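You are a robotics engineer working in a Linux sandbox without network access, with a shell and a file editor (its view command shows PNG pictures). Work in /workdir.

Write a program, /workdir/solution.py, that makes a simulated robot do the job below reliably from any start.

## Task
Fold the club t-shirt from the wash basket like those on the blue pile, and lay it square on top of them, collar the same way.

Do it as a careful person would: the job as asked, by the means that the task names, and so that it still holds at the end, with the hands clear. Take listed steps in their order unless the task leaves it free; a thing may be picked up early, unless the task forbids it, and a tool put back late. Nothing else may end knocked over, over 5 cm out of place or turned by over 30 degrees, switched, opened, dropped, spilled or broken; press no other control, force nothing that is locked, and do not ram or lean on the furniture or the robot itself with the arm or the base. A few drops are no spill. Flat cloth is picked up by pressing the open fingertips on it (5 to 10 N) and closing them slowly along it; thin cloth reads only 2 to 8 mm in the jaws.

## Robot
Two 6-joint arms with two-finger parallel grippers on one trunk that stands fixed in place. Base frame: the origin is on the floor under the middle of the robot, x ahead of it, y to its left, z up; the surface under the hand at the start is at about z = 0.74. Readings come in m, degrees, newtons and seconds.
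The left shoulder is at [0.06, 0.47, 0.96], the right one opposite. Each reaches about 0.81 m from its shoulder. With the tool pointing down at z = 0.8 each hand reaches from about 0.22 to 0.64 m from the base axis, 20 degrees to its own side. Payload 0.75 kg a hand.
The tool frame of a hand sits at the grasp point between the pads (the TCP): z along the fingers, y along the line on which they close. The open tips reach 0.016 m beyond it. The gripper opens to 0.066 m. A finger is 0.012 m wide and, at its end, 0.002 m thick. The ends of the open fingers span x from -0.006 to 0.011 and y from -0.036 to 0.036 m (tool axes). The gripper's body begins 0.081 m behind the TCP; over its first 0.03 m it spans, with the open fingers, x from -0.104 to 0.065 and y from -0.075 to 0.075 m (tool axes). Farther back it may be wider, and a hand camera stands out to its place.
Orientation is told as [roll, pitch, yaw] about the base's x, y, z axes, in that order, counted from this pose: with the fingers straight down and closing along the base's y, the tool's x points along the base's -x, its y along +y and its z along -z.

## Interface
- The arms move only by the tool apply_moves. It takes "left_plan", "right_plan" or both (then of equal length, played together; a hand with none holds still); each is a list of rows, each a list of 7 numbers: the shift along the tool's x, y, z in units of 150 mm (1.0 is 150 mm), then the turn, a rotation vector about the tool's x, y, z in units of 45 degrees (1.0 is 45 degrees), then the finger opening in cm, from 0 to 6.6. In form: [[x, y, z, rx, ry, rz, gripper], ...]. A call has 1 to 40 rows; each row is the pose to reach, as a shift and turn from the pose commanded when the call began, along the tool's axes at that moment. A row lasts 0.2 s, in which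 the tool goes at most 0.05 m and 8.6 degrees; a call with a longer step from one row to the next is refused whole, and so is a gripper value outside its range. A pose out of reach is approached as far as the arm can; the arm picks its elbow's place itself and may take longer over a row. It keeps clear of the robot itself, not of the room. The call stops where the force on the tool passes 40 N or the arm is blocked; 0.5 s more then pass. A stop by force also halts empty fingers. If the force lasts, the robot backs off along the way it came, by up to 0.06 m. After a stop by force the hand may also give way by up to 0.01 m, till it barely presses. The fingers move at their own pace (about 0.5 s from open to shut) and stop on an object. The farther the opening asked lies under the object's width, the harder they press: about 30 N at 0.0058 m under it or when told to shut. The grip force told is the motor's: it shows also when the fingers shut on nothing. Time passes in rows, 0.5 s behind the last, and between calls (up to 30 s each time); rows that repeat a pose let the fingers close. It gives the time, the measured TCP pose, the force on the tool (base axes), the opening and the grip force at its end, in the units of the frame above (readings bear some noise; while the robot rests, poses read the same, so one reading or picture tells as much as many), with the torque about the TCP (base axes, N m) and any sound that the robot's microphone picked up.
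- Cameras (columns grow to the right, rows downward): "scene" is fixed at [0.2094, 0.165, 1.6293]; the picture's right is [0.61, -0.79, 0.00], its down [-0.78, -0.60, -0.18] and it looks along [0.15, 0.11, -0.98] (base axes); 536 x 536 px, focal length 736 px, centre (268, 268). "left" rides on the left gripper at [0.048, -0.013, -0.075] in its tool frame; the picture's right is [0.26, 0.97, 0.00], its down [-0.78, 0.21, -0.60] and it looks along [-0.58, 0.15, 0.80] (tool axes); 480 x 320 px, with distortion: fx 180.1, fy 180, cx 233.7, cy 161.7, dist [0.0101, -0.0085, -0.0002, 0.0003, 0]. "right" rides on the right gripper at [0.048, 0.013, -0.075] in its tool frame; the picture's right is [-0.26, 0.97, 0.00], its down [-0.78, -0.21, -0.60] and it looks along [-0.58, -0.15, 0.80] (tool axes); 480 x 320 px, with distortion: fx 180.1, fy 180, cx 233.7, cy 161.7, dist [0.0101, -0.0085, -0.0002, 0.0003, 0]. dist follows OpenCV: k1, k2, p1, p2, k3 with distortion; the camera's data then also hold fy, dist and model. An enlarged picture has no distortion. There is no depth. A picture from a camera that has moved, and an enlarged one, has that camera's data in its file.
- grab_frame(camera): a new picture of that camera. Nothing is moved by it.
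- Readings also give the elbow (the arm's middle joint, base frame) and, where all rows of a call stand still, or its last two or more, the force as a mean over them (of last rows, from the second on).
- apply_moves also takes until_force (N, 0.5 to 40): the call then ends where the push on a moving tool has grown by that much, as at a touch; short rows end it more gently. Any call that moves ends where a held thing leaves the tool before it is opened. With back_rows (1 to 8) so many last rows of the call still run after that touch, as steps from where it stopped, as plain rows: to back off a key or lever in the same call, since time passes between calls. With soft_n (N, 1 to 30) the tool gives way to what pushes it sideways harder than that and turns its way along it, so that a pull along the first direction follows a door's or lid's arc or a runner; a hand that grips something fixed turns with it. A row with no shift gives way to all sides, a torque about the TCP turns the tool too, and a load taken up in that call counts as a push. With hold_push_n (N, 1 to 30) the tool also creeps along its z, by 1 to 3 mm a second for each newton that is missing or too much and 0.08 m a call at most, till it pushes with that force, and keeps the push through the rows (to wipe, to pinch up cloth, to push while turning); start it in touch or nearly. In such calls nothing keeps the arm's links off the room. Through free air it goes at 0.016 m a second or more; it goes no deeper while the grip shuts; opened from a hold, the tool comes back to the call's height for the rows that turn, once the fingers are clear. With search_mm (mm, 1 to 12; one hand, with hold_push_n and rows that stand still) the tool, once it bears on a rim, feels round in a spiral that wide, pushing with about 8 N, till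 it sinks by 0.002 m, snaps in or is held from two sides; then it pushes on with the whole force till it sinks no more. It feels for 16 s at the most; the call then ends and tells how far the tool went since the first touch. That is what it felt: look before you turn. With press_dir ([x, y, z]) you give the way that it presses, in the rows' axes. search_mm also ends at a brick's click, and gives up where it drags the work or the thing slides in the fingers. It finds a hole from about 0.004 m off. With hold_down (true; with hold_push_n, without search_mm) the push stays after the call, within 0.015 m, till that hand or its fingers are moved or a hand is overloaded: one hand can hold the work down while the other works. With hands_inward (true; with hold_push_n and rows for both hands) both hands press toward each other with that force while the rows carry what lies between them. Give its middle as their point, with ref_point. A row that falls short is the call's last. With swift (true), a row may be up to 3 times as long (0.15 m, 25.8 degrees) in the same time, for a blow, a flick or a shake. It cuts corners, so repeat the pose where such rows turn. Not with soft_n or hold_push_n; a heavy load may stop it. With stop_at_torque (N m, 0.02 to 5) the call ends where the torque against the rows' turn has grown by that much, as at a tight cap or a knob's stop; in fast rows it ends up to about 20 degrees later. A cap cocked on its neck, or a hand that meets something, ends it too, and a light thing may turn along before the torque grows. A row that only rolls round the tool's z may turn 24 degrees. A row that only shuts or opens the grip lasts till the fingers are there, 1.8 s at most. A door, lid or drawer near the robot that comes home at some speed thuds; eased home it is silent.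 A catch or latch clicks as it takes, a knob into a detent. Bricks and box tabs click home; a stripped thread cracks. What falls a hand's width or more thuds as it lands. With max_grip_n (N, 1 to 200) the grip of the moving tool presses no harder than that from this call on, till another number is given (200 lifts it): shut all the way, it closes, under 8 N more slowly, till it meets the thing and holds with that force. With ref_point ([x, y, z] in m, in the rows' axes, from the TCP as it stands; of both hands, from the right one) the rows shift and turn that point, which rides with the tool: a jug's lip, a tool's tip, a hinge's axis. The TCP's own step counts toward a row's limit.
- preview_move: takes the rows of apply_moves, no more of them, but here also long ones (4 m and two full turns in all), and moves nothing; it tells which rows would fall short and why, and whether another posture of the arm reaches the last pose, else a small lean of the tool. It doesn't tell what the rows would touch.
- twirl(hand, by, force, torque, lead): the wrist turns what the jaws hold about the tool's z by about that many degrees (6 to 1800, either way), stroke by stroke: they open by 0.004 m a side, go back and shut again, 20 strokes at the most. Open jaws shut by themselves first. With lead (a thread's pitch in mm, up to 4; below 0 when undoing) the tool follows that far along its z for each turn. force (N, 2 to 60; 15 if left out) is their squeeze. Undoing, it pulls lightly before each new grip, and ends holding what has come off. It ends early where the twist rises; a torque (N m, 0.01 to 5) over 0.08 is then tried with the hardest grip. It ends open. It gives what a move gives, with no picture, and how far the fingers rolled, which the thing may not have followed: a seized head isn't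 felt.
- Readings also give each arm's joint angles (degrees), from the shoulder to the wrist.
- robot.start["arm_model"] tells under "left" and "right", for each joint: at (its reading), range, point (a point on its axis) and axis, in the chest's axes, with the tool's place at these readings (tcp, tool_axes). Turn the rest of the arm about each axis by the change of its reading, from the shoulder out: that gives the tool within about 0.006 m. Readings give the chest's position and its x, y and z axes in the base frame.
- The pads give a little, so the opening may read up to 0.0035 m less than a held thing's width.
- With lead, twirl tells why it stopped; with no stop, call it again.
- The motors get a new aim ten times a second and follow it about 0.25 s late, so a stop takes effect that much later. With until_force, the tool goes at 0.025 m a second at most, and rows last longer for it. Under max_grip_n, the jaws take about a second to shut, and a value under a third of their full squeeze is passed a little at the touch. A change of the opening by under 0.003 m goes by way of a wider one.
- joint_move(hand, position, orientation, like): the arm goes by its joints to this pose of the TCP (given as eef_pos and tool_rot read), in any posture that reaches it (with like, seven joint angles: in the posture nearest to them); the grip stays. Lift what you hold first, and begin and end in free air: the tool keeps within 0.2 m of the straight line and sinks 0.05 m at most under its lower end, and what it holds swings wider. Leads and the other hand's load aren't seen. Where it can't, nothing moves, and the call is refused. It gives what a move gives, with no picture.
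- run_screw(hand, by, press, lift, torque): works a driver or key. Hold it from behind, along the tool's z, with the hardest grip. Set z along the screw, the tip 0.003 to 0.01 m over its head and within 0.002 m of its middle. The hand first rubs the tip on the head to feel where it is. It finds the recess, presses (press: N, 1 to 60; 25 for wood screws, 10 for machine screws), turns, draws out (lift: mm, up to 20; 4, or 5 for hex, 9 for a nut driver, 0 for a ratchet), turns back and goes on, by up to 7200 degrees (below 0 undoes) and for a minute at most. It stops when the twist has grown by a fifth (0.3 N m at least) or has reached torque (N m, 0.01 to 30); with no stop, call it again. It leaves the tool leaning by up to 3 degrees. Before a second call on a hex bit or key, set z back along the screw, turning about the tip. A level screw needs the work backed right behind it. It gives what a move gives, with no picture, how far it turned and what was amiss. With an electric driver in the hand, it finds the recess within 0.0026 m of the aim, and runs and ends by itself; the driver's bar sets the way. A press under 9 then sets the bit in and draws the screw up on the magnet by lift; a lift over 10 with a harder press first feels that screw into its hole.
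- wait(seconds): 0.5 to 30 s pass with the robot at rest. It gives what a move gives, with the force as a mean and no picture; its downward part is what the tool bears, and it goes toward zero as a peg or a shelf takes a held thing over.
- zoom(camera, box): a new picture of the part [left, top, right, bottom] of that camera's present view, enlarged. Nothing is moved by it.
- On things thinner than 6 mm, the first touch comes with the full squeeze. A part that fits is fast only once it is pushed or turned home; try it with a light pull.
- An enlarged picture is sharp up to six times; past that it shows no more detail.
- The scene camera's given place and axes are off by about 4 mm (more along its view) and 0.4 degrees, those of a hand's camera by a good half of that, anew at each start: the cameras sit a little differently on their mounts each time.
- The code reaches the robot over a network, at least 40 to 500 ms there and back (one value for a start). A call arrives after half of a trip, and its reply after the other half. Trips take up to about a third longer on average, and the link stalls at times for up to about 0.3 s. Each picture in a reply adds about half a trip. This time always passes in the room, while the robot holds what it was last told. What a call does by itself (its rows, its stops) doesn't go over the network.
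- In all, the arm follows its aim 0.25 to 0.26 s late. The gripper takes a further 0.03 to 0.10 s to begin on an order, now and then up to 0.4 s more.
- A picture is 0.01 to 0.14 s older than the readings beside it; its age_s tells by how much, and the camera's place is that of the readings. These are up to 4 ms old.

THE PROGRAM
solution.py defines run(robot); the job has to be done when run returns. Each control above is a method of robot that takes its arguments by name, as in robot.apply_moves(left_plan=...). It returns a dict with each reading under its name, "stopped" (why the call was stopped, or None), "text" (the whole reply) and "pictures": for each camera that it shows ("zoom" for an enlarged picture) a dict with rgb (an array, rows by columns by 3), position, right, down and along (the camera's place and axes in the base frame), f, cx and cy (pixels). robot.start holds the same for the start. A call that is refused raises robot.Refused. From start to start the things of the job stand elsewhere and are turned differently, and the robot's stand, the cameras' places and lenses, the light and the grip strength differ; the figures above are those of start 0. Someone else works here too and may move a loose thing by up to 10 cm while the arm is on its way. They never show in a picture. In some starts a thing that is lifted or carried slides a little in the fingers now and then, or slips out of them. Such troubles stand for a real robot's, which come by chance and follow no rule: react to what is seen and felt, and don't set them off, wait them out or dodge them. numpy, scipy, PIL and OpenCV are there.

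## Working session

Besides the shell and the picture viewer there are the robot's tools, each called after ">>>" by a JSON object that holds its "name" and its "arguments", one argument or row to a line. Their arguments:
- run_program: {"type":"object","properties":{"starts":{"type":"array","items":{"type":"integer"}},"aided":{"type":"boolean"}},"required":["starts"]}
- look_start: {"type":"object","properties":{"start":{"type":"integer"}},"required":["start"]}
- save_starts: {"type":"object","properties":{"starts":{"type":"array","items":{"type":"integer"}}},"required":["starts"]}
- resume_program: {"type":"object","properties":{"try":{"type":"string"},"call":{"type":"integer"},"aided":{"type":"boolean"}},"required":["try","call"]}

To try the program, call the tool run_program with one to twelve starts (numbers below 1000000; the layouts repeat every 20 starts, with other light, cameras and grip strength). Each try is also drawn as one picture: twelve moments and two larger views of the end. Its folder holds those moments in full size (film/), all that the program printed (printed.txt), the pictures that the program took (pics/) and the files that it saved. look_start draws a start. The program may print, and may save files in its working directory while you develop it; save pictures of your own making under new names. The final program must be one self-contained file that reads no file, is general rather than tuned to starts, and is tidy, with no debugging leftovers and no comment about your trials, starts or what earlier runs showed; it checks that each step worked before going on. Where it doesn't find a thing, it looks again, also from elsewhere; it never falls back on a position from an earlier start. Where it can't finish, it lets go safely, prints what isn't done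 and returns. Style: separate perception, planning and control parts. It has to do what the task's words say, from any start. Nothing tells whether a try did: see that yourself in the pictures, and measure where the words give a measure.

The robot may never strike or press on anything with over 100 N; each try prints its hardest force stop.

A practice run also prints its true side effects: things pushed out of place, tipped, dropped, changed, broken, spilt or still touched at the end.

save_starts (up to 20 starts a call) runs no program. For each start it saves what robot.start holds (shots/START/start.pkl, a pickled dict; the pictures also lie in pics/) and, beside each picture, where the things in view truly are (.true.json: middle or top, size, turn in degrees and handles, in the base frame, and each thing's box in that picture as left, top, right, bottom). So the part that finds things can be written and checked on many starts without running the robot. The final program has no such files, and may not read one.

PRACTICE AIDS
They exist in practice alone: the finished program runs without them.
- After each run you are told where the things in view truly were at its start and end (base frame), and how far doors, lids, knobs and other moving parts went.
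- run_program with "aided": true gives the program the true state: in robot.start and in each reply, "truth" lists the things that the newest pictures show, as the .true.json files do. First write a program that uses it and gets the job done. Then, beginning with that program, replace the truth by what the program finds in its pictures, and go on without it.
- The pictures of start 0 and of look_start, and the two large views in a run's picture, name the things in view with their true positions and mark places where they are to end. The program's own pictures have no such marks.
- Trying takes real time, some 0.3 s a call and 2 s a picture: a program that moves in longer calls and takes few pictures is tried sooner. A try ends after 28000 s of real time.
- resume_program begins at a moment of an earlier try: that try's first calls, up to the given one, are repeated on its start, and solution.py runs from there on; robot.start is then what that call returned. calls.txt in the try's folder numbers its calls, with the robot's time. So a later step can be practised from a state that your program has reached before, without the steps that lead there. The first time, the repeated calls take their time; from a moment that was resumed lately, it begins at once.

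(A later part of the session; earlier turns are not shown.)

```bash
cd /workdir; cat src/e_job.py; cat src/z_debug.py
```

```text
# =============================================================================
# The job
# =============================================================================


def report(doing, setback):
    print(f'{doing}: {setback}'[:100])


class Job:
    """Each step looks first, acts on what it sees, and names the step that comes next."""

    MOST_STEPS, MOST_MISSES, MOST_FOLDS = 90, 8, 7

    def __init__(self, robot):
        self.hands = Hands(robot)
        self.table = self.plan = self.pile = self.pile_home = self.basket = self.basket_home = None
        self.shirt_xy = self.packet = self.top = None
        self.basket_away = self.pile_away = self.drawn_out = self.carried = False
        self.misses = self.smoothings = self.folds = self.shoves = self.pushes = 0
        self.veer, self.corrections = {}, []
        self.undone = 'the shirt is not folded on the pile'

    def run(self):
        if self.work(dbg_resume(self) or self.survey) or self.work(self.tidy_up) or True: return log('END', _dbg.get('clock'), self.undone)  #DBG
        self.work(self.survey)
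        self.work(self.tidy_up)
        if self.undone:
            print(f'Not done: {self.undone}.')
        for name, away in (('pile', self.pile_away), ('basket', self.basket_away)):
            if away:
                print(f'Not done: the {name} is not back in its place.')

    def work(self, step):
        """Take step after step. One that meets a setback is taken again, with empty hands."""
        self.misses = 0
        for _ in range(self.MOST_STEPS):
            if dbg_step(self, step): return  #DBG
            try:
                step, self.misses = step(), 0
            except Setback as setback:
                report(step.__name__, setback)
                log('SETBACK', setback)  #DBG
                self.misses += 1
                self.let_go()
            if step is None or self.misses > self.MOST_MISSES:
                return

    def let_go(self):
        """Put down whatever is still held, and lift the hands clear."""
        for arm in sorted(self.hands.arms, key=lambda arm: (arm.holding, -arm.p[2])):
            for _ in range(2):
                try:
                    self.hands.put_down(arm)
                    break
                except Setback as setback:
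                    report('letting go', setback)

    # --- looking ---

    def views(self, xy):
        """Views from high up to search through, beginning with the best one for a point."""
        hands, right = self.hands, self.hands.right
        for joints in lookouts(right.kinematics, xy):
            try:
                hands.travel({hands.left: REST['left'], right: right.kinematics.pose(joints, OPEN)})
                hands.pause()
                view = hands.view('right')
                _, usual = min(self.corrections, key=lambda c: length(c[0] - view.position), default=(None, None))
                register(view, self.table, self.basket, usual)
            except Setback as setback:
                report('looking', setback)
                continue
            self.corrections.append((view.position, view.correction[:3] @ view.axes))
            yield view

    def look(self, xy):
        for view in self.views(xy):
            return view
        raise Setback('the table is not in sight')

    def enlarged(self, view, xy):
        closer = self.hands.view('right', view.box_around(xy))
        closer.correct(view.correction)
        return closer

    def check_fingers(self):
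        """Strip off the shirt if it clings to a finger: then it shows there wherever the hand goes."""
        hands = self.hands
        in_all_views = all(view.cloth_at_tips for view in self.views(BETWEEN_HANDS))
        for arm in hands.arms if in_all_views else [hands.left]:
            if hands.view(arm.hand).cloth_at_tips:
                hands.strip_off(arm, *self.plan.stripping_poses(arm.hand))
                raise Setback('the shirt clung to a finger')

    def see_shirt(self, thickness, expected=BETWEEN_HANDS):
        """The shirt from a view that shows all of it. If there is none, it may cling to a hand."""
        best = None
        for view in self.views(expected):
            for cloth in find_cloths(view, self.table, thickness, self.pile)[:1]:
                closer = self.enlarged(view, cloth.cells[::9])
                cloth = (find_cloths(closer, self.table, thickness, self.pile) + [cloth])[0]
                cloth.view = closer  #DBG
                if best is None or cloth.area > best.area:
                    best = cloth
                if cloth.hidden_edge < (0.12 if thickness == FLAT else 0.05) and cloth.area > 0.9 * best.area:
                    return cloth
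        self.check_fingers()
        if best is None:
            raise Setback('the shirt is not in sight')
        return best

    def see_pile(self, thickness=PILE):
        """Measure the pile: the cloth that lies nearest to where it is expected."""
        expected = np.array([0.4, self.table.left - 0.95]) if self.pile is None else self.pile.place.xy

        def found(view):
            cloths = find_cloths(view, self.table, thickness)
            cloth = min(cloths, key=lambda cloth: cloth.distance(expected), default=None)
            return cloth if cloth and cloth.distance(expected) < 0.3 and cloth.hidden_edge < 0.08 else None

        for view in self.views(expected):
            cloth = found(view)
            if cloth:
                closer = self.enlarged(view, cloth.cells[::9])
                pile = Folded(found(closer) or cloth, self.pile and self.pile.place.yaw)
                show_folded('pile' if thickness == PILE else 'top', closer, pile, self.pile)  #DBG
                if (pile.emblem or thickness == STACK) and 0.18 < pile.long < Planner.SHORTEST_STRIP:
                    return pile
        raise Setback('the pile is not in sight')

    def follow(self, *things):
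        """Find folded things again, all from one pose so that their places agree; None if one is lost."""
        for view in self.views(np.mean([thing.place.xy for thing in things], axis=0)):
            found = [thing.follow(self.enlarged(view, thing.surroundings(0.06)), self.table) for thing in things]
            if all(found):
                show_pair(found[0].cloth.view, found[0], found[-1])  #DBG
                return found
        return None

    def faults(self, folded, passed_before=False):
        """The flaws that are worth folding anew for; the more folds were made, the fewer are."""
        limit = (0.92 + 0.08 * self.folds) * (1.7 if passed_before else 1.0)
        log('NOTE', ', '.join(f'{k} {v:.1f}' for k, v in flaws(folded, self.pile).items() if v > 0.75) or 'fine')  #DBG
        return [name for name, share in flaws(folded, self.pile).items() if share > limit]

    def see_basket(self):
        for view in self.views(self.basket.xy):
            basket = find_basket(view, self.basket.xy, 0.22)
            show('basket', view, Patch.around(self.basket.xy, 0.32, 0.0025), None, [basket.to_table(basket_rim())] if basket else [], h=0.06)  #DBG
            if basket:
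                self.basket = basket
                return view
        raise Setback('the basket is not in sight')

    # --- moving things about ---

    def line_up(self, place):
        """Slide the folded shirt in line with a pile at that place, if need be. Tells whether it was moved."""
        route = self.plan.staging_route(self.packet, self.pile, place, 1 + 0.2 * (self.shoves + self.misses))
        if not route:
            return False
        arm, path = self.hands.right, self.plan.shove_path(route)
        self.hands.bear_on(path[0])
        self.shoves += len(route) == 2
        try:
            self.hands.shove(path)
        finally:
            turned = wrap(bearing(arm.axes[:2, 1]) - bearing(path[0].axes[:2, 1]))
            self.packet.place = Place(arm.p[:2], route[0].yaw + turned).shifted(*-Planner.THICK_END)
        return True

    def push_pile(self, goal):
        """Push the pile, with what lies on it, to the goal, learning on the way how it answers to the hand."""
        aim, route, manner = goal, None, None
        for slack in np.minimum(np.linspace(0.9, 1.5, 16) + 0.25 * self.misses, 1.6):
            self.top, = self.follow(self.top) or [self.see_pile(self.top.thickness)]
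            self.pile.place = place = self.top.place
            aside = place.xy[1] - goal.xy[1]
            if route: log('NOTE', f'push err {((place.xy - route[-1].xy) * 1000).round().astype(int)} {place.yaw - route[-1].yaw:.1f}')  #DBG
            if route and length(route[-1].xy - route[0].xy) > 0.1:
                self.veer[manner] = np.clip(self.veer[manner] + 0.7 * (place.yaw - route[-1].yaw), -7, 7)
            if route and abs(route[-1].xy[1] - aim.xy[1]) < 0.01:
                aim = aim.shifted(0, np.clip(-aside, -0.02, 0.02))
            if length(place.xy - goal.xy) < 0.026 * slack and abs(place.yaw - goal.yaw) < 8 * slack:
                return
            run_up = goal.shifted(0, 0.16 * np.sign(-0.3 - goal.xy[1]))
            hand, route = self.plan.push_route(place, run_up if abs(aside) < 0.016 else aim)
            arm, manner = getattr(self.hands, hand), (hand, route[-1].xy[1] > place.xy[1])
            path = self.plan.push_path(arm.kinematics, route, self.pile.wide, self.veer.setdefault(manner, 0.0))
            floor = self.hands.set_down(arm, path[0], self.top.thickness)
            self.pile_away = True
            try:
                self.hands.push(arm, path[1:], floor)
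            finally:
                reached = np.argmin([length((pose.p - arm.p)[:2]) for pose in path[1:]])
                self.pile.place = self.top.place = (route + route[-1:])[reached]
        raise Setback('the pile does not go where it is pushed')

    def slide_basket(self, goal):
        """Slide the basket by its near wall as far toward the goal as one hand can."""
        hands = self.hands
        hand, route = self.plan.basket_route(self.basket, goal)
        arm = getattr(hands, hand)
        wall = at(route[0].xy, 0.042)
        axes = arm.kinematics.level(wall, route[0].yaw + (90 if hand == 'right' else -90), 10)
        hands.hover({arm: Pose(wall, axes, 5.0)}, 0.06)
        if not self.basket_away:
            now = find_basket(hands.view('scene'), self.basket.xy) or self.basket
            if length(now.xy - self.basket.xy) > 0.012 or abs(now.yaw - self.basket.yaw) > 6:
                self.basket = self.basket_home = now
                raise Setback('the basket has been moved')
        lag = arm.lag
        hands.move({arm: [Pose(wall - lag), Pose(opening=SHUT)]}, 0.025)
        if not arm.holding:
            raise Setback("the basket's wall was missed")
        self.basket_away = True
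        poses = [Pose(at(place.xy, 0.05) - lag, turn(UP, place.yaw - route[0].yaw) @ axes) for place in route]
        try:
            hands.move({arm: poses + [Pose(poses[-1].p - 0.008 * UP)]}, 0.035)
        finally:
            self.basket = Place(arm.p[:2], route[-1].yaw).shifted(BASKET_SIZE[0] / 2)
        hands.release([arm], 3.5)

    # --- the steps ---

    def survey(self):
        hands = self.hands
        lookout = lookouts(hands.right.kinematics, (0.5, -0.7))[0]
        hands.travel({hands.left: REST['left'], hands.right: hands.right.kinematics.pose(lookout, OPEN)})
        view = hands.view('scene')
        self.table = find_table(view)
        self.plan = Planner(hands.left.kinematics, hands.right.kinematics, self.table)
        heaps = find_cloths(view, self.table, PILE)
        self.shirt_xy = heaps[0].centre if heaps else np.array([self.table.near + 0.25, self.table.left - 0.25])
        self.basket = find_basket(view, self.shirt_xy)
        if self.basket is None:
            self.basket = Place(self.shirt_xy, 0.0)
            self.see_basket()
        self.basket_home = self.basket
        self.pile = self.see_pile()
        self.pile_home = self.pile.place
        log(self.table)  #DBG
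        return self.park_basket

    def park_basket(self):
        if self.basket_away or self.misses:
            self.see_basket()
        if not self.basket_away:
            self.basket_home = self.basket
        if length(self.basket.xy - self.plan.parking.xy) < 0.05:
            self.shirt_xy = self.basket.xy
            return self.spread
        self.slide_basket(self.plan.parking)
        return self.park_basket

    def take_out(self, cloth):
        """Grasp the top of the heap in the basket and draw it out over the table."""
        hands, arm = self.hands, self.hands.right
        xy = self.basket.to_table(np.clip(self.basket.to_own(cloth.centre), -0.05, 0.05))
        top = Pose(at(xy, 0.07), arm.kinematics.level(at(xy, 0.07), 0, 60), 6.0)
        hands.hover({arm: top}, 0.06)
        for deeper in (0, 0.02, 0.036):
            hands.move({arm: [Pose(top.p - deeper * UP, opening=6.0), Pose(opening=SHUT)]}, 0.025)
            if arm.holding:
                return hands.drag(arm, self.plan.drag_path(0.3, self.pile))
        raise Setback('the shirt in the basket was missed')

    def spread(self):
        """One move toward a shirt that lies flat, front up, with its hem to the left."""
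        hands, plan = self.hands, self.plan
        cloth = self.see_shirt(FLAT, self.shirt_xy)
        self.shirt_xy = BETWEEN_HANDS
        if np.all(np.abs(self.basket.to_own(cloth.centre)) < BASKET_SIZE / 2):
            self.drawn_out = None
            self.take_out(cloth)
            return self.spread
        lie = read_lie(cloth)
        moves = plan.spreading_moves(lie, self.drawn_out, self.smoothings)
        if not moves:
            raise OutOfReach('the shirt is out of reach')
        move = moves[self.misses // 2 % len(moves)]
        show_lie(self, lie, move)  #DBG
        hands.pinch(dict(zip(hands.arms[::-1], move.grips[::-1])), cloth)
        self.drawn_out = move.name == 'drag'
        if plan.fold_grips(lie):
            self.smoothings = 0 if move.name == 'fold' else self.smoothings + 1
        if move.name == 'drag':
            hands.drag(hands.right, plan.drag_path(0.5, self.pile))
        elif move.name == 'fold':
            hands.lay(plan.thirds_path(hands.span + 0.012), 0.03, 4.0, 0.01)
            self.folds += 1
            return self.halve
        else:
            hands.lay(plan.lay_path(move, hands.span))
        return self.spread

    def halve(self):
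        """Fold the strip in half."""
        hands = self.hands
        strip = Folded(self.see_shirt(STRIP), Planner.STRIP_BEARING)
        show_folded('strip', strip.cloth.view, strip)  #DBG
        if strip.long < Planner.SHORTEST_STRIP:
            return self.stage
        if self.faults(strip) or self.misses > 2:
            return self.spread
        grips, path = self.plan.half_fold(strip, self.pile)
        shifts = hands.pinch(dict(zip(hands.arms, grips)), strip.cloth)
        hands.lay(shifted(path, shifts), 0.03, 4.0, 0.01, -0.03 * strip.place.axes[0])
        return self.stage

    def stage(self):
        """Turn the folded shirt's collar the pile's way and slide it to where both hands reach its fold."""
        slid = self.packet is not None
        expected = self.packet.place if slid else Place(BETWEEN_HANDS, Planner.STRIP_BEARING)
        self.packet = Folded(self.see_shirt(PACKET, expected.xy), expected.yaw)
        show_folded('packet', self.packet.cloth.view, self.packet)  #DBG
        if self.faults(self.packet, slid) or self.packet.long > Planner.SHORTEST_STRIP or self.misses > 3:
            self.packet = None
            return self.spread
        if self.line_up(self.plan.meeting):
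            return self.stage
        self.pile = self.top = self.see_pile()
        self.pile_home, self.shoves = self.pile_home if self.pushes else self.pile.place, 0
        return self.fetch_pile

    def fetch_pile(self):
        """Bring the pile within reach of both hands."""
        self.pushes += 1
        self.push_pile(self.plan.meeting_place(self.packet))
        return self.stack

    def stack(self):
        """Line the folded shirt up with the pile's collar, then draw it onto the pile."""
        hands, plan = self.hands, self.plan
        packet, pile = self.follow(self.packet, self.pile) or (None, None)
        if packet is None or length(packet.place.xy - pile.place.xy) < pile.long - 0.02 or self.misses > 4:
            return self.inspect if self.carried else self.start_over
        self.packet, self.pile = packet, pile
        if self.line_up(pile.place):
            return self.stack
        shifts = hands.pinch(dict(zip(hands.arms, plan.stack_grips(packet))), packet.cloth)
        path = shifted(plan.stack_path(packet, pile, [arm.told.axes for arm in hands.arms]), shifts)
        self.carried = True
        hands.lay(path, 0.03, 4.0, 0.01, -0.012 * pile.place.axes[0])
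        return self.inspect

    def inspect(self):
        """Check that the shirt lies neatly on the pile."""
        self.check_fingers()
        astray = find_cloths(self.look(self.pile.place.xy), self.table, STACK, self.pile)
        if not astray:
            self.top = self.see_pile(STACK)
            if self.top.emblem: log('NOTE', 'on pile', (1000 * (self.pile.neck.to_own(self.top.neck.to_table(self.top.emblem.xy)) - EMBLEM)).round())  #DBG
        faults = ['beside the pile'] if astray else self.faults(self.top, not self.pile_away)
        if faults and self.folds < self.MOST_FOLDS:
            return self.start_over
        self.undone = faults and 'the shirt does not lie neatly on the pile (' + ', '.join(faults) + ')'
        return self.return_pile if self.pile_away else None

    def return_pile(self):
        self.push_pile(self.pile_home)
        self.pile_away = False
        return self.inspect if self.carried else self.spread

    def tidy_up(self):
        """Bring the pile back to its place, and the basket too unless the shirt may lie in its way."""
        if self.pile_away:
            self.return_pile()
        return self.return_basket if self.basket_away and not self.undone else None

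    def return_basket(self):
        self.see_basket()
        if length(self.basket.xy - self.basket_home.xy) < 0.025 and abs(self.basket.yaw - self.basket_home.yaw) < 12:
            self.basket_away = False
            return None
        self.slide_basket(self.basket_home)
        return self.return_basket

    def start_over(self):
        """Take the shirt away from the pile, to spread and fold it anew."""
        hands, arm = self.hands, self.hands.right
        view = self.look(self.pile.place.xy)
        loose = find_cloths(view, self.table, PILE, self.pile)
        if not loose and not self.carried:
            raise Setback('the shirt is not in sight')
        grip = self.plan.retrieving_grip(loose[0] if loose else None, self.pile)
        for cloth in find_cloths(view, self.table, PILE)[:1]:
            hands.pinch({arm: grip}, cloth)
            hands.drag(arm, self.plan.retrieving_path())
        self.packet, self.top, self.drawn_out, self.carried = None, self.pile, None, False
        return self.return_pile


def run(robot):
    Job(robot).run()
import time as _time
_dbg = {'file': None, 'n': 0}
np.set_printoptions(precision=3, suppress=True, linewidth=250, legacy='1.25')
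def log(*a):
    if _dbg['file'] is None: _dbg['file'] = open('log.txt', 'w')
    print(*a, file=_dbg['file'], flush=True)
def lie_text(l):
    f = lambda g: f'{g(-1):.1f}/{g(1):.1f}'
    return f'sc {l.score:.2f}={l.parts[0]:.2f}-{l.parts[1]:.2f} sp {l.spill:.2f} yaw {l.place.yaw:.0f} up {int(l.face_up)} A {l.cloth.area:.3f}|co {l.collar():.1f} sh {f(l.shoulder)} sl {f(l.sleeve)}|fl {f(l.flank)} he {f(l.hem)}'
def draw(view, patch, cloth=None, shapes=(), marks=(), text='', h=0.004):
    c, seen = view.top(patch, h)
    im = np.ascontiguousarray((215 * np.clip(c, 0, 1.2) ** 0.8 * (0.45 + 0.55 * seen[..., None])).clip(0, 255).astype(np.uint8)[::-1, ::-1])
    px = lambda p: (int(round(im.shape[1] - 1 - (p[1] - patch.low[1]) / patch.cell)), int(round(im.shape[0] - 1 - (p[0] - patch.low[0]) / patch.cell)))
    if cloth is not None:
        for p in cloth.edge.points: cv2.circle(im, px(p), 0, (0, 255, 0), -1)
    for s in shapes:
        for p in s: cv2.circle(im, px(p), 1, (255, 0, 0), -1)
    for k, p in enumerate(marks): cv2.circle(im, px(p), 4, ((255, 255, 0), (255, 0, 255))[k % 2], 2)
    for k, t in enumerate(text.split('|')):
        cv2.putText(im, t, (2, 11 + 12 * k), 0, 0.38, (255, 255, 255), 3); cv2.putText(im, t, (2, 11 + 12 * k), 0, 0.38, (0, 0, 0), 1)
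    return im
def show(name, *a, **k):
    _dbg['n'] += 1
    cv2.imwrite(f"d{_dbg['n']:03d}_{name}.png", draw(*a, **k)[..., ::-1])
WORK = Patch((0.17, -0.52), (0.77, 0.18), 0.0025)
import pickle as _pickle, os as _os, copy as _copy
def note_truth(reply):
    for t in reply.get('truth') or []:
        if t['name'].startswith('blue club'): _dbg['truth'] = t
    _dbg['others'] = [t for t in reply.get('truth') or [] if t['name'].startswith('folded')] or _dbg.get('others', [])
def truth_text():
    t = _dbg.get('truth')
    return f"TRUE {t['own_corners']} neck {t['neck']} top {t['top_z']} box {[c[:2] for c in t.get('corners', [])]}" if t else ''
def pile_text():
    return ' '.join(f"{t['centre']} {t['yaw'] + 90:.0f}" for t in _dbg.get('others', []))
def label_truth(im, patch):
    t = _dbg.get('truth')
    if t:
        for n, p in zip(('H0', 'H1', 'S2', 'S3', 'N'), t['own_corners'] + [t['neck']]):
            q = (int(im.shape[1] - 1 - (p[1] - patch.low[1]) / patch.cell), int(im.shape[0] - 1 - (p[0] - patch.low[0]) / patch.cell))
            cv2.circle(im, q, 2, (0, 0, 0), -1); cv2.putText(im, n, (q[0] + 3, q[1] - 2), 0, 0.36, (0, 0, 0), 1)
def show(name, view, patch, *a, **k):
    _dbg['n'] += 1
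    im = draw(view, patch, *a, **k)
    if name not in ('close', 'basket', 'pile'): label_truth(im, patch)
    cv2.imwrite(f"d{_dbg['n']:03d}_{name}.png", im[..., ::-1])
def dump(name, view, table):
    d = dict(view.__dict__); d['colour'] = np.float16(d['colour'])
    _pickle.dump(dict(view=d, table=table._asdict(), truth=_dbg.get('truth')), open(f"d{_dbg['n']:03d}_{name}.pkl", 'wb'))
def show_lie(job, lie, move):
    act = move.name.upper() + (f'{move.way:+d}' if move.name == 'side' else '')
    log('LIE', act, lie_text(lie), truth_text())
    show('lie', lie.cloth.view, WORK, None, [lie.outline.points[::2]], [g.xy for g in move.grips], f'|{act} {lie.score:.2f} A {lie.cloth.area:.3f} up {int(lie.face_up)}')
    dump('lie', lie.cloth.view, job.table)
def show_folded(name, view, f, other=None):
    em = f.emblem and f'{((f.emblem.xy - EMBLEM) * 1000).round().astype(int)} {f.emblem.yaw:.0f}'
    text = f'|{name} {f.place.xy} {f.place.yaw:.1f}|L {f.long:.3f} W {f.wide:.3f} b {f.bulge:.3f} d {f.dent:.3f}|em {em} wr {f.wrinkled * 1e4:.1f}'
    log('FOLDED', text, truth_text() if name != 'pile' else '')
    if name in ('pile', 'top'): log('PILE', pile_text())
    r = 0.26 if name == 'strip' else 0.182
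    show(name, view, Patch(f.place.xy - [r, r * 16 / 13], f.place.xy + [r - 1e-6, r * 16 / 13 - 1e-6], r / 130), f.cloth, [g.neck.to_table(g.outline.points) for g in (f, other) if g], [], text, f.cloth.cover.thickness)
    dump(name, view, _dbg['job'].table)
def show_pair(view, packet, pile):
    own = pile.place.to_own(packet.place.xy)
    if packet is not pile: log('NOTE', f'rel {(own * 1000).round().astype(int)} {packet.place.yaw - pile.place.yaw:.1f}')
    if packet is not pile or pile.thickness == STACK: log(truth_text())
    log('PILE seen', pile.place.xy, round(pile.place.yaw, 1), pile_text())
    c = (packet.place.xy + pile.place.xy) / 2
    show('pair', view, Patch(c - [.26, .32], c + [.26 - 1e-6, .32 - 1e-6], .002), None, [g.neck.to_table(g.outline.points) for g in (packet, pile)], [], f'|{own} {packet.place.yaw - pile.place.yaw:.1f}', .02)
    dump('pair', view, _dbg['job'].table)
STOP_BEFORE = @STOP@
MAX_CLOCK = @CLOCK@
RESUME = @RESUME@
def _plain(v):
    if isinstance(v, Place): return ('Place', v.xy, v.yaw)
    if isinstance(v, Table): return ('Table', v._asdict())
    if isinstance(v, Folded): return ('Folded', {k: _plain(x) for k, x in v.__dict__.items() if k != 'cloth'})
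    return v
def _unplain(v):
    if isinstance(v, tuple) and v and isinstance(v[0], str):
        if v[0] == 'Place': return Place(*v[1:])
        if v[0] == 'Table': return Table(v[1]['near'], v[1]['left'])
        if v[0] == 'Folded':
            f = Folded.__new__(Folded); f.__dict__.update({k: _unplain(x) for k, x in v[1].items()}); return f
    return v
def dbg_step(job, step):
    clock = _dbg.get('clock', 0); _dbg['job'] = job
    log(f'STEP {step.__name__} at {clock}')
    st = {k: _plain(v) for k, v in job.__dict__.items() if k not in ('hands', 'plan')}
    _dbg.setdefault('states', []).append((clock, step.__name__, st, [(tuple(a.told), a.table_offset) for a in job.hands.arms]))
    _pickle.dump(_dbg['states'], open('states.pkl', 'wb'))
    _dbg['stop'] = _dbg.get('stop') or step.__name__ in STOP_BEFORE or clock > MAX_CLOCK and step.__name__ in ('spread', 'start_over')
    return _dbg['stop']
def dbg_watch(hands, path):
    for pair in path:
        hands.move_both([pair], 0.03)
        for c in ('right', 'scene'): note_truth(hands.robot.grab_frame(camera=c))
        t = _dbg['truth']; log('   W', t['own_corners'], t['neck'], pile_text())
    return path[-1:] * 2 + [[p._replace(p=p.p - 0.001 * UP) for p in path[-1]]]
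def dbg_side(hands):
    if 'side' not in _dbg:
        k = hands.left.kinematics; p = at((0.26, -0.05), 0.22)
        hands.travel({hands.left: Pose(p, pointing(k.azimuth(p), 14), OPEN)}); hands.pause()
        v = hands.view('left'); c = _dbg['job'].pile.place
        _dbg['side'] = v.box_around(c.to_table([(-.15, -.15), (.33, .2), (-.15, .2), (.33, -.15)]))
        b = _dbg['side']; d = min(12, b[1]); _dbg['side'] = [b[0], b[1] - d, b[2], b[3] - d]
    hands.robot.zoom(camera='left', box=_dbg['side'])
def dbg_transfer(hands, path, shift):
    dbg_side(hands)
    for pose in path[:-1]:
        hands.move({hands.right: [pose._replace(p=pose.p + shift)]}); dbg_side(hands)
    return path[-1:]
def dbg_resume(job):
    if not RESUME: return None
    clock = job.hands.robot.start['clock']
    c, name, st, arms = min(_pickle.load(open(RESUME + '/states.pkl', 'rb')), key=lambda s: abs(s[0] - clock))
    log('resumed', clock, c, name); _dbg['clock'] = clock
    job.__dict__.update({k: _unplain(v) for k, v in st.items()})
    for a, (told, off) in zip(job.hands.arms, arms): a.told, a.table_offset = Pose(*told), off
    job.plan = Planner(job.hands.left.kinematics, job.hands.right.kinematics, job.table); _dbg['job'] = job
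    job.pile_home = job.pile_home or job.pile.place
    for a in job.hands.arms: a.told_is_guess = 'top' not in st
    return getattr(job, {'fold_across': 'halve'}.get(name, name))
def dbg_predrag(job, strip):
    keep = dict(X); X.update(extra=0.17, stops=[(0, .03, .5), (-.02, .03, .5), (-.045, .03, .5)])
    try: return job.plan.half_fold(strip, job.pile)
    finally: X.update(keep)
```

```bash
cd /workdir; cat src/c_planning.py
```

```text
# =============================================================================
# Planning
# =============================================================================

OPEN, SHUT = 6.6, 0.0


class OutOfReach(Setback):
    pass


class Pose(NamedTuple):
    """Place, axes and finger opening (cm) of a hand; as a goal, None keeps a value."""
    p: np.ndarray = None
    axes: np.ndarray = None
    opening: float = None


class Grip(NamedTuple):
    """Where and how to pinch: the fingers close square to `yaw`, give or take `slack`.

    They press with `force` on cloth that lies `height` over the table, and should gather `bulk`.
    """
    xy: np.ndarray
    yaw: float
    opening: float = 3.6
    slack: int = 40
    tilt: float = 0.0
    force: float = 6.0
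    height: float = 0.0
    bulk: float = 0.001


class Move(NamedTuple):
    """A way to open the shirt further or to fold it: its kind, and the grips from left to right."""
    name: str
    grips: tuple
    way: int = -1


class Kinematics:
    """What one arm can reach."""

    UPPER_ARM, FOREARM, HAND, ELBOW_OFFSET = 0.3059, 0.300, 0.1997, 11.25
    RANGE = np.array([[-175, 175], [-104, 70], [20, 178], [-120, 120], [8, 126], [-175, 175]])
    BODY = np.array([[x, y, z] for z in (-0.08, -0.12)
                     for x, y in ((0, 0.075), (0, -0.075), (-0.104, 0), (0.08, 0.03), (0.08, -0.03))])

    def __init__(self, hand):
        self.shoulder = np.array([0.06, 0.47 if hand == 'left' else -0.47, 0.96])
        self.wall = np.inf

    def azimuth(self, p):
        return bearing(p[:2] - self.shoulder[:2])

    def radius(self, p):
        return length(p[:2] - self.shoulder[:2])

    def sag(self, p):
        """How far the hand stays under its aim while the arm rises or draws in."""
        return 0.062 * self.radius(p) - 0.008

    def pose(self, q, opening=None):
        waist = turn(UP, q[0])
        upper = waist @ turn([0, 1, 0], q[1] + self.ELBOW_OFFSET)
        fore = waist @ turn([0, 1, 0], q[1] + q[2])
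        axes = fore @ turn(UP, q[3]) @ turn([0, 1, 0], q[4]) @ turn(UP, q[5])
        links = self.UPPER_ARM * upper + self.FOREARM * fore + self.HAND * axes
        return Pose(self.shoulder + links @ UP, axes, opening)

    def joints(self, p, axes):
        wrist = p - self.HAND * axes[:, 2] - self.shoulder
        span, a, b = length(wrist), self.UPPER_ARM, self.FOREARM
        if not 0.1 < span < a + b - 0.002:
            return None
        pitch = bearing([wrist[2], length(wrist[:2])])
        upper = pitch - np.degrees(np.arccos((a * a + span ** 2 - b * b) / (2 * a * span)))
        fore = pitch + np.degrees(np.arccos((b * b + span ** 2 - a * a) / (2 * b * span)))
        m = (turn(UP, bearing(wrist)) @ turn([0, 1, 0], fore)).T @ axes
        upper -= self.ELBOW_OFFSET
        return np.array([bearing(wrist), upper, fore - upper, bearing(m[:2, 2]),
                         bearing([m[2, 2], length(m[:2, 2])]), bearing([-m[2, 0], m[2, 1]])])

    def allows(self, p, axes, spare=3):
        q = self.joints(p, axes)
        return q is not None and np.all(q > self.RANGE[:, 0] + spare * np.array([1, 1, 2, 3, 2, 1])) \
            and np.all(q < self.RANGE[:, 1] - spare * np.array([1, 1, 1, 3, 1, 1]))

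    def clear(self, p, axes):
        """Whether the gripper's body keeps off the robot's stand and the wall."""
        x, _, z = (p + self.BODY @ axes.T).T
        return not np.any((x < 0.19) & (z < TABLE_Z + 0.12)) and max(x.max(), p[0]) < self.wall

    def lean(self, p, axes):
        """These axes, leant no more than it takes to reach the point."""
        if self.allows(p, axes):
            return axes
        azimuth = self.azimuth(p)
        tilts = [t for t in range(-40, 150, 3) if self.allows(p, pointing(azimuth, t))]
        if tilts:
            pivot = np.cross(axes[:, 2], pointing(azimuth, np.median(tilts))[:, 2])
            for degrees in range(130):
                if self.allows(p, turn(pivot, degrees) @ axes):
                    return turn(pivot, degrees) @ axes
        raise OutOfReach(f'{p.round(2)} is out of reach')

    def _first_usable(self, p, angles):
        for axes in (pointing(*option) for option in angles):
            if self.allows(p, axes, 6) and self.allows(p + 0.05 * UP, axes, 5) and self.clear(p, axes):
                return axes
        raise OutOfReach(f'{p.round(2)} is out of reach')

    def level(self, p, yaw, slack=0, tilt=0.0):
        """Axes whose closing line is level, as near to the yaw and tilt as the reach allows."""
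        options = [(yaw + d, t) for d in range(-slack, slack + 1, 5) for t in range(-42, 43, 2)]
        return self._first_usable(p, sorted(options, key=lambda o: 2 * (o[0] - yaw) ** 2 + (o[1] - tilt) ** 2))

    def upright(self, p, yaw):
        """Axes of that yaw whose fingers lean as little as the reach allows."""
        options = [(yaw, tilt, roll) for tilt in range(-42, 43, 2) for roll in range(-16, 17, 4)]
        return self._first_usable(p, sorted(options, key=lambda o: o[1] ** 2 + 2 * o[2] ** 2))

    def outward(self, xy, yaw):
        """Of the two yaws with the same closing line, the one that faces away from the shoulder."""
        return self.azimuth(xy) + wrap(yaw - self.azimuth(xy), 180)

    def grip_axes(self, grip):
        return self.level(at(grip.xy, 0.016), grip.yaw, grip.slack, grip.tilt)

    def line(self, start, goal, count):
        """So many poses along the straight line to the goal."""
        p, axes, opening = (old if new is None else new for old, new in zip(start, goal))
        swing = Rotation.from_matrix(start.axes.T @ self.lean(p, axes)).as_rotvec()
        poses = []
        for share in np.arange(1, count + 1) / count:
            point = start.p + share * (p - start.p)
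            turned = start.axes @ cv2.Rodrigues(share * swing)[0]
            poses.append(Pose(point, self.lean(point, turned), opening))
        return poses

    def sweep(self, start, goal, step, degrees):
        """Poses along an even motion of the joints to the goal."""
        first, last = self.joints(start.p, self.lean(*start[:2])), self.joints(*goal[:2])
        opening = start.opening if goal.opening is None else goal.opening
        for count in range(1, 80):
            poses = [self.pose(q, opening) for q in np.linspace(first, last, count + 1)[1:]]
            if coarseness([start] + poses, step, degrees) <= 1:
                return poses
        raise OutOfReach('no smooth way leads there')

    def flight(self, start, goal, draw_in_first, reach_out_last):
        """Poses for a swift way to the goal that is drawn in wherever it would get low or near a wall."""
        def drawn_in(pose):
            q = self.joints(pose.p, self.lean(*pose[:2]))
            return self.pose((q[0], -5, 85, 0, 95, q[5]), goal.opening)

        goal = goal._replace(axes=self.lean(goal.p, goal.axes))
        poses = [start]
        for stop in [drawn_in(start)] * int(draw_in_first) + [drawn_in(goal)] * int(reach_out_last) + [goal]:
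            leg = self.sweep(poses[-1], stop, 0.10, 18)
            floor = min(poses[-1].p[2], stop.p[2], TABLE_Z + 0.16) - 0.015
            if any(pose.p[2] < floor or not self.clear(*pose[:2]) for pose in leg[:-1]):
                via = drawn_in(leg[len(leg) // 2])
                leg = self.sweep(poses[-1], via, 0.10, 18) + self.sweep(via, stop, 0.10, 18)
            poses += leg
        return poses[1:]


def coarseness(poses, step, degrees):
    return max(max(length(b.p - a.p) / step, angle_between(a.axes, b.axes) / degrees)
               for a, b in zip(poses, poses[1:]))


def tip_drop(axes, opening):
    """How far the lowest point of the fingertips lies under the grasp point."""
    tips = [[x, y * opening / 200, 0.016] for x in (-0.006, 0.006) for y in (-1, 1)]
    return -np.min(tips @ axes[2])


REST = {'left': Pose(at((0.25, 0.60), 0.33), pointing(30), 3.6),
        'right': Pose(at((0.30, -0.45), 0.36), pointing(0), OPEN)}
BETWEEN_HANDS = (0.4, -0.03)

# Joints that hold the right camera over the table between the hands, by the x that it sees best.
OVERVIEWS = {0.3: (81, -19, 32, 0, 106, 148), 0.47: (76, -19, 32, 0, 106, 142), 0.63: (71, -19, 32, 0, 104, 136)}


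def lookouts(kinematics, xy):
    """Joints that hold the right camera high, seeing the table between open fingers; the best for a point first."""
    across = [(np.clip(kinematics.azimuth(np.array([0.5, y])) + 13, -35, 55), -14, 32, 0, 97, 163)
              for y in (xy[1], -0.75, -0.45, -0.1)]
    overviews = [OVERVIEWS[x] for x in sorted(OVERVIEWS, key=lambda x: abs(x - xy[0]))]
    return overviews + across[:0:-1] if xy[1] > -0.33 else across[:3] + overviews


def both(left_xy, toward, span, left_height, right_height=None, roll=0.0):
    """Poses of two hands that hold cloth between them, `toward` leading from left to right."""
    right_height = left_height if right_height is None else right_height
    right_xy = left_xy + np.sqrt(span ** 2 - (right_height - left_height) ** 2) * heading(toward)
    return (Pose(at(left_xy, left_height), pointing(toward, 15, roll)),
            Pose(at(right_xy, right_height), pointing(toward + 180, 15, -roll)))


def shifted(path, shifts):
    """A path for both hands, with each hand's poses shifted."""
    return [[pose._replace(p=pose.p + shift) for pose, shift in zip(pair, shifts)] for pair in path]


def flaws(folded, pile):
    """What is amiss with a folded shirt, each as a share of what can be let pass."""
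    if folded.emblem is None:
        return {'emblem not on top': np.inf}
    stage = (STRIP, PACKET, STACK).index(folded.thickness)
    along, aside = folded.emblem.xy - EMBLEM
    long = (SHIRT_LENGTH, pile.long + 0.024, pile.long)[stage]
    errors_and_limits = {'wrong length': (folded.long - long, (0.035, 0.024, 0.028)),
                         'wrong width': (folded.wide - pile.wide - 0.002, (0.017, 0.017, 0.026)),
                         'collar off the middle': (aside, (0.014, 0.016, 0.02)),
                         'collar off the end': (along, (0.02, 0.02, 0.028)),
                         'askew': (folded.emblem.yaw, (9, 9, 11)),
                         'wrinkled': (folded.wrinkled, (2e-4, 2e-4, 5e-4)),
                         'sticking out': (folded.bulge, (0.013, 0.02, 0.015)),
                         'not square': (folded.dent, (0.02, 0.02, 0.02))}
    return {name: abs(error) / limits[stage] for name, (error, limits) in errors_and_limits.items()}


class Planner:
    """Chooses grips and paths from what has been seen; it moves nothing."""

    DRAG_BEARING, LAY_BEARING, STRIP_BEARING = 100, -77, -103
    SHORTEST_STRIP, LONGEST_PUSH, HANDOVER_Y = 0.31, 0.29, -0.17
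    THICK_END = np.array([-0.058, 0.0])

    def __init__(self, left, right, table):
        self.left, self.right, self.table = left, right, table
        left.wall = right.wall = table.near + 0.59
        self.work_y = min(table.left - 0.03, 0.12)
        self.parking = Place(np.array([table.near + 0.465, -0.65]), 0.0)
        self.meeting = Place(np.array([0.358, -0.05]), 0.0)

    def pinchable(self, kinematics, grip):
        """The grip, drawn in a little if it is too near the table's edge; None if it can't be made."""
        xy = np.array([max(grip.xy[0], self.table.near + 0.018), min(grip.xy[1], self.table.left - 0.018)])
        try:
            kinematics.grip_axes(grip._replace(xy=xy))
        except OutOfReach:
            return None
        return grip._replace(xy=xy) if length(xy - grip.xy) < 0.035 else None

    def basket_route(self, basket, goal):
        """The hand that takes the basket's near wall next, and the places it slides that wall through.

        A basket that stands crosswise is first turned back where there is room.
        """
        def wall(place, quarters=0):
            return Place(place.xy, place.yaw - 90 * quarters).shifted(0.002 - BASKET_SIZE[quarters % 2] / 2)

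        if abs(basket.yaw) > 50:
            way, room = int(np.sign(basket.yaw)), np.array([self.parking.xy[0] - 0.06, -0.3])
            return 'right', [wall(place, way) for place in (basket, Place(room, basket.yaw), Place(room, 20 * way))]
        handover = Place(np.array([0.46, 0.0]), 0.0)
        is_left, goes_left = (wall(place).xy[1] > 0.055 for place in (basket, goal))
        if is_left or goes_left and length(basket.xy - handover.xy) < 0.08:
            return 'left', [wall(basket), wall(goal if goes_left else handover)]
        end = handover if goes_left else goal
        lane = [Place(np.array([self.parking.xy[0] - nearer, y]), 0.0) for nearer, y in ((0.09, -0.1), (0.0, -0.265))
                if (basket.xy[1] - y) * (end.xy[1] - y) < -nearer / 3]
        lane.sort(key=lambda place: abs(place.xy[1] - basket.xy[1]))
        return 'right', [wall(place) for place in (basket, *lane, end)]

    def grip_pair(self, left_xy, right_xy, opening=3.6, slack=70):
        """Grips for both hands, which lean apart where they are close; None if they can't be made."""
        if left_xy is None or right_xy is None:
            return None
        toward, span = bearing(right_xy - left_xy), length(right_xy - left_xy)
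        tilt = max(300 * (0.27 - span), 0)
        grips = (self.pinchable(self.left, Grip(left_xy, toward, 4.1, slack, tilt, force=7.0, bulk=0.0026)),
                 self.pinchable(self.right, Grip(right_xy, toward + 180, opening, slack, tilt)))
        return grips if -170 < toward < -10 and span > 0.19 and all(grips) else None

    def spreading_moves(self, lie, drawn_out, smoothings):
        """The moves that can be made on the shirt as it lies, the most promising first.

        The more often it was laid out anew to smooth it, the less smooth it has to be for the fold.
        """
        cloth = lie.cloth
        flatness = lie.score + 5 * cloth.area
        sides = [] if lie.score + 8 * cloth.area < 0.98 or cloth.area < 0.06 else \
            sorted((1, -1), key=lambda side: -(lie.sleeve(side) + lie.flank(side) - lie.folded(side)))
        moves = [Move('fold', self.fold_grips(lie))] if flatness > 1.655 - 0.04 * smoothings else []
        moves += [Move('side', self.grip_pair(lie.hem_corner(side), lie.free_shoulder(side)),
                       side if lie.face_up else -side) for side in sides]
        moves += [Move('ends', self.grip_pair(lie.hem_corner(side), lie.cuff_across(side))) for side in sides]
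        if drawn_out:
            first = cloth.tip(heading(self.DRAG_BEARING))
            last = cloth.edge.points[length(cloth.edge.points - first).argmax()]
            if length(last - first) > 0.39:
                moves.append(Move('ends', self.grip_pair(cloth.behind(first), cloth.behind(last))))
        trailing = 35 if drawn_out is False else self.DRAG_BEARING + 180
        points = [lie.hem_corner(side) for side in sides]
        points += [cloth.behind(tip) for tip in cloth.corners(heading(trailing))]
        for xy in (xy for xy in points if xy is not None):
            grip = Grip(xy, self.right.outward(xy, bearing(cloth.inward(xy))), 3.6, slack=60)
            moves.append(Move('drag', (self.pinchable(self.right, grip),)))
        return [move for move in moves if move.grips and all(move.grips)]

    def drag_path(self, hanging, pile):
        """From where that much cloth hangs free, down a slope that draws it out on the table."""
        end = np.array([self.table.near + 0.12, min(self.table.left - 0.06, 0.11)])
        starts = np.array([(0.64, -0.39),
                           (self.table.near + 0.2, max(pile.place.xy[1] + 0.21, -0.6))])
        start = starts[length(starts - end).argmax()]
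        end = start + min(length(end - start), hanging / 0.62) * unit(end - start)
        top, bottom = at(start, hanging + 0.08), at(end, 0.03)
        return [Pose(top, self.right.lean(top, pointing(self.right.azimuth(top)))), Pose(top - 0.06 * UP),
                Pose(bottom, self.right.lean(bottom, pointing(bearing(end - start))))]

    def lay_path(self, move, span):
        """Lift the cloth until it hangs free, then lay it out away from the robot or toward it."""
        y, sideways = self.work_y - 0.03, 0.0
        if move.name == 'side':
            span, hanging, last = np.clip(0.371, span + 0.012, span + 0.03), np.array([0.31, 0.38]), -93
        else:
            span, hanging, last = span + 0.012, np.array([0.31, 0.31]), -75
            y, sideways = min(y, 0.06), 0.05
        if move.way > 0:
            (start, first), (end, last) = (0.22, -90), (0.56, -73)
        else:
            farthest = min(self.table.near + 0.54, 0.73)
            start, first = 0.61, bearing([farthest - 0.61, -span])
            end = max(self.table.near + 0.035, 0.26)
        return [both(np.array([0.41, y]), -80, span, 0.25),
                both(np.array([start + 0.06 * move.way, y + sideways]), first, span, *hanging + 0.07),
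                both(np.array([start, y + sideways]), first, span, *hanging + 0.025),
                both(np.array([end, y]), last, span, 0.03)]

    def fold_grips(self, lie):
        """The ends of the near fold line, if the shirt lies front up and flat enough to fold."""
        flat = lie.face_up and lie.spill < 0.05 and lie.folded(-1) < 0.3 and lie.sleeve(-1) > 0.4 \
            and min(lie.collar(), lie.shoulder(-1), lie.flank(-1), lie.hem(-1)) > 0.5
        if not flat:
            return None
        return self.grip_pair(lie.bottom(-1).to_table([HEM_X + 0.018, -0.085]),
                              lie.top.to_table([-0.035, -0.087]), 4.0, slack=15)

    def thirds_path(self, span):
        """Lay the far third down going out, then the middle over it and the near third coming back."""
        end = Place(np.array([0.35, 0.04]), self.STRIP_BEARING)
        stops = [((0.018, -0.025), 0.38, 0.395, 0), ((0.018, -0.015), 0.297, 0.340, 0),
                 ((0.008, 0.265), 0.189, 0.203, 0), ((0.005, 0.185), 0.151, 0.166, 5),
                 ((0.003, 0.10), 0.092, 0.105, 10), ((0.0, 0.0), 0.032, 0.035, 10)]
        return [both(np.array([0.38, 0.02]), self.LAY_BEARING, span, 0.2)] + \
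            [both(end.to_table(xy), end.yaw, span, *rest) for xy, *rest in stops]

    def half_fold(self, strip, pile):
        """Grips and path that raise the middle of the strip and draw it over the hem half, which doubles under it.

        The lift is low, since the sides come open where they hang.
        """
        line, half = strip.neck.shifted(-0.017 - pile.long), strip.wide / 2 - 0.019
        stops = [(0, 0.07, 1), (-0.015, 0.115, 1), (-0.065, 0.11, 0.8),
                 (-0.115, 0.085, 0.5), (-0.15, 0.055, 0.3), (-0.165, 0.04, 0.3)]

        def pose(kinematics, y, tilt, x, height, rising):
            xy = line.to_table([x, y])
            return Pose(at(xy, height + rising * kinematics.sag(xy)), pointing(line.yaw + 90, tilt))

        grips = [Grip(line.to_table([0, y]), line.yaw + 90, 5.0, 60, tilt, bulk=0.003)
                 for y, tilt in ((-half, 25), (half, -20))]
        return grips, [(pose(self.left, -half, 35, *stop), pose(self.right, half, -20, *stop)) for stop in stops]

    def staging_route(self, packet, pile, place, slack):
        """The places through which the folded shirt is slid in line with the pile's collar; none if it is there.

        Over a long way it is steered like a barrow, so that its limp end need not slide sideways.
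        """
        start, goal = packet.place, place.shifted((pile.long + packet.long) / 2 + 0.036)
        ahead, aside = np.abs(goal.to_own(start.xy))
        grips = map(self.pinchable, (self.left, self.right), self.stack_grips(packet))
        if max(ahead / 0.03, aside / 0.028, abs(start.yaw - goal.yaw) / 8) < slack and all(grips):
            return []
        if start.yaw > -50:
            return [start, goal]
        wheel, radius = 0.05, 0.06
        hub, end = start.to_table([wheel, radius]), goal.shifted(wheel)
        track = [Place(hub, yaw).shifted(0, -radius) for yaw in np.linspace(start.yaw, 35, 5)]
        course = bearing(end.xy - track[-1].xy)
        track += [Place(end.xy, course).shifted(-0.12), Place(end.xy, course).shifted(-0.02), end]
        return [place.shifted(-wheel) for place in track]

    def meeting_place(self, packet):
        """Where the pile lies in line with the waiting shirt."""
        yaw = np.clip(packet.place.yaw, -5, 5)
        y = packet.place.xy[1] - 0.28 * heading(yaw)[1]
        return Place(np.array([self.meeting.xy[0], np.clip(y, -0.07, 0.0)]), yaw)

    def push_route(self, start, goal):
        """The hand that pushes the pile next on its way to the goal, and the places it pushes it through.

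        The pile only goes sideways, so it is steered by its yaw.
        """
        ahead, aside = start.xy - goal.xy
        hand, travel = 'right', -aside / np.ceil(abs(aside) / self.LONGEST_PUSH)
        if aside > 0 and start.xy[1] > self.HANDOVER_Y + 0.04:
            hand, travel = 'left', max(goal.xy[1], self.HANDOVER_Y) - start.xy[1]
        course = np.clip(np.degrees(1.3 * ahead / travel), -14, 14)
        count = int(abs(travel) / 0.055) + 2
        route = [start]
        for yaw in [course] * (count - 1) + [goal.yaw]:
            last = route[-1]
            yaw = last.yaw + np.clip(yaw - last.yaw, -9, 9)
            route.append(Place(Place(last.xy, (last.yaw + yaw) / 2).to_table([0, travel / count]), yaw))
        return hand, route

    @staticmethod
    def push_path(kinematics, route, wide, veer):
        """Poses of an open hand on the table at the side of the pile, from well before it to just clear of it.

        On the way home the tips lead, so that the tapering fingers square the pile and spare the top shirt.
        """
        way = np.sign(route[-1].xy[1] - route[0].xy[1])
        contact, poses = -wide / 2 - 0.005 if way > 0 else wide / 2 + 0.014, []
        for place in [route[0].shifted(0, -0.042 * way), *route, route[-1].shifted(0, -0.025 * way)]:
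            p, yaw = at(place.to_table([0, contact]), 0.025), place.yaw + 90 * way - veer
            axes = kinematics.upright(p, yaw) if way > 0 else kinematics.level(p, yaw, tilt=14)
            poses.append(Pose(at(p, tip_drop(axes, OPEN)), axes, OPEN))
        return poses

    def shove_path(self, places):
        """Poses of the open right hand that take the folded shirt through the places, by its thick end."""
        places, options = [place.shifted(*self.THICK_END) for place in places], []
        for askew in (*range(-40, 41, 10), *range(140, 221, 10)):
            try:
                axes = [self.right.level(at(p.xy, 0.02), p.yaw + askew) for p in places]
            except OutOfReach:
                continue
            rolls = [self.right.joints(at(p.xy, 0.02), a)[5] for p, a in zip(places, axes)]
            if np.abs(np.diff(rolls)).max() < 150:
                options.append((sum(1 + a[2, 2] for a in axes) + 0.003 * abs(wrap(askew, 180)), axes))
        if not options:
            raise OutOfReach('the folded shirt is out of reach')
        axes = min(options, key=lambda option: option[0])[1]
        return [Pose(at(p.xy, tip_drop(a, OPEN)), a, OPEN) for p, a in zip(places, axes)]

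    @staticmethod
    def stack_grips(packet):
        """The two corners of the fold edge."""
        x, y = 0.024 - packet.long / 2, packet.wide / 2 - 0.022
        return [Grip(packet.place.to_table([x, side * y]), packet.place.yaw - 70 * side, 4.0, 30, 32,
                     force=7.0, bulk=0.002) for side in (1, -1)]

    def stack_path(self, packet, pile, axes):
        """Draw the folded shirt by those corners over the pile's collar and down on its other end."""
        grips = self.stack_grips(packet)
        start = pile.place.to_own((grips[0].xy + grips[1].xy) / 2)
        half = length(grips[0].xy - grips[1].xy) / 2 + 0.003
        end = 0.017 - pile.long / 2
        stops = [(start[0] - 0.012, 0.5 * start[1], 0.10, 1), (0.09, 0, 0.125, 1), (0.02, 0, 0.125, 1),
                 (end + 0.045, 0, 0.11, 0.6), (end, 0, 0.085, 0.3), (end, 0, 0.072, 0.25)]
        swing = turn(UP, pile.place.yaw - packet.place.yaw)

        def pose(kinematics, side, held, x, y, height, rising):
            xy = pile.place.to_table([x, y + side * half])
            return Pose(at(xy, height + rising * kinematics.sag(xy)), swing @ held)

        return [(pose(self.left, 1, axes[0], *stop), pose(self.right, -1, axes[1], *stop)) for stop in stops]

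    @staticmethod
    def stripping_poses(hand):
        """A way for that hand to trail cloth over the table, and the spot at which the other hand pins it."""
        side = 1 if hand == 'left' else -1
        trail = [Pose(at((0.36, side * y - 0.08), height), pointing(-70 * side, 25), OPEN)
                 for y, height in ((0.15, 0.45), (0.0, 0.3), (-0.03, 0.14), (0.09, 0.03))]
        return trail, Pose(at((0.36, -0.02 * side - 0.08), 0.02), pointing(70 * side, 25), OPEN)

    def retrieving_grip(self, loose, pile):
        """Where to pinch the shirt that lies on the pile, or with the part `loose` beside it."""
        cells = [] if loose is None else loose.cells[~pile.holds(loose.cells, 0.055)][::25]
        for xy in sorted(cells, key=lambda xy: length(xy - loose.centre)):
            grip = Grip(xy, self.right.azimuth(xy), 4.5)
            if self.right.radius(xy) < 0.7 and self.pinchable(self.right, grip):
                return grip
        return Grip(pile.place.xy, self.right.azimuth(pile.place.xy), 4.5, height=PILE + 0.012)

    def retrieving_path(self):
        """Lift the shirt free of the pile and heap it up out of the pile's way."""
        return [Pose(p, self.right.lean(p, pointing(self.right.azimuth(p))))
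                for p in (at((0.5, -0.12), 0.5), at((0.65, -0.16), 0.5), at((0.65, -0.16), 0.3), at((0.62, -0.18), 0.05))]
```

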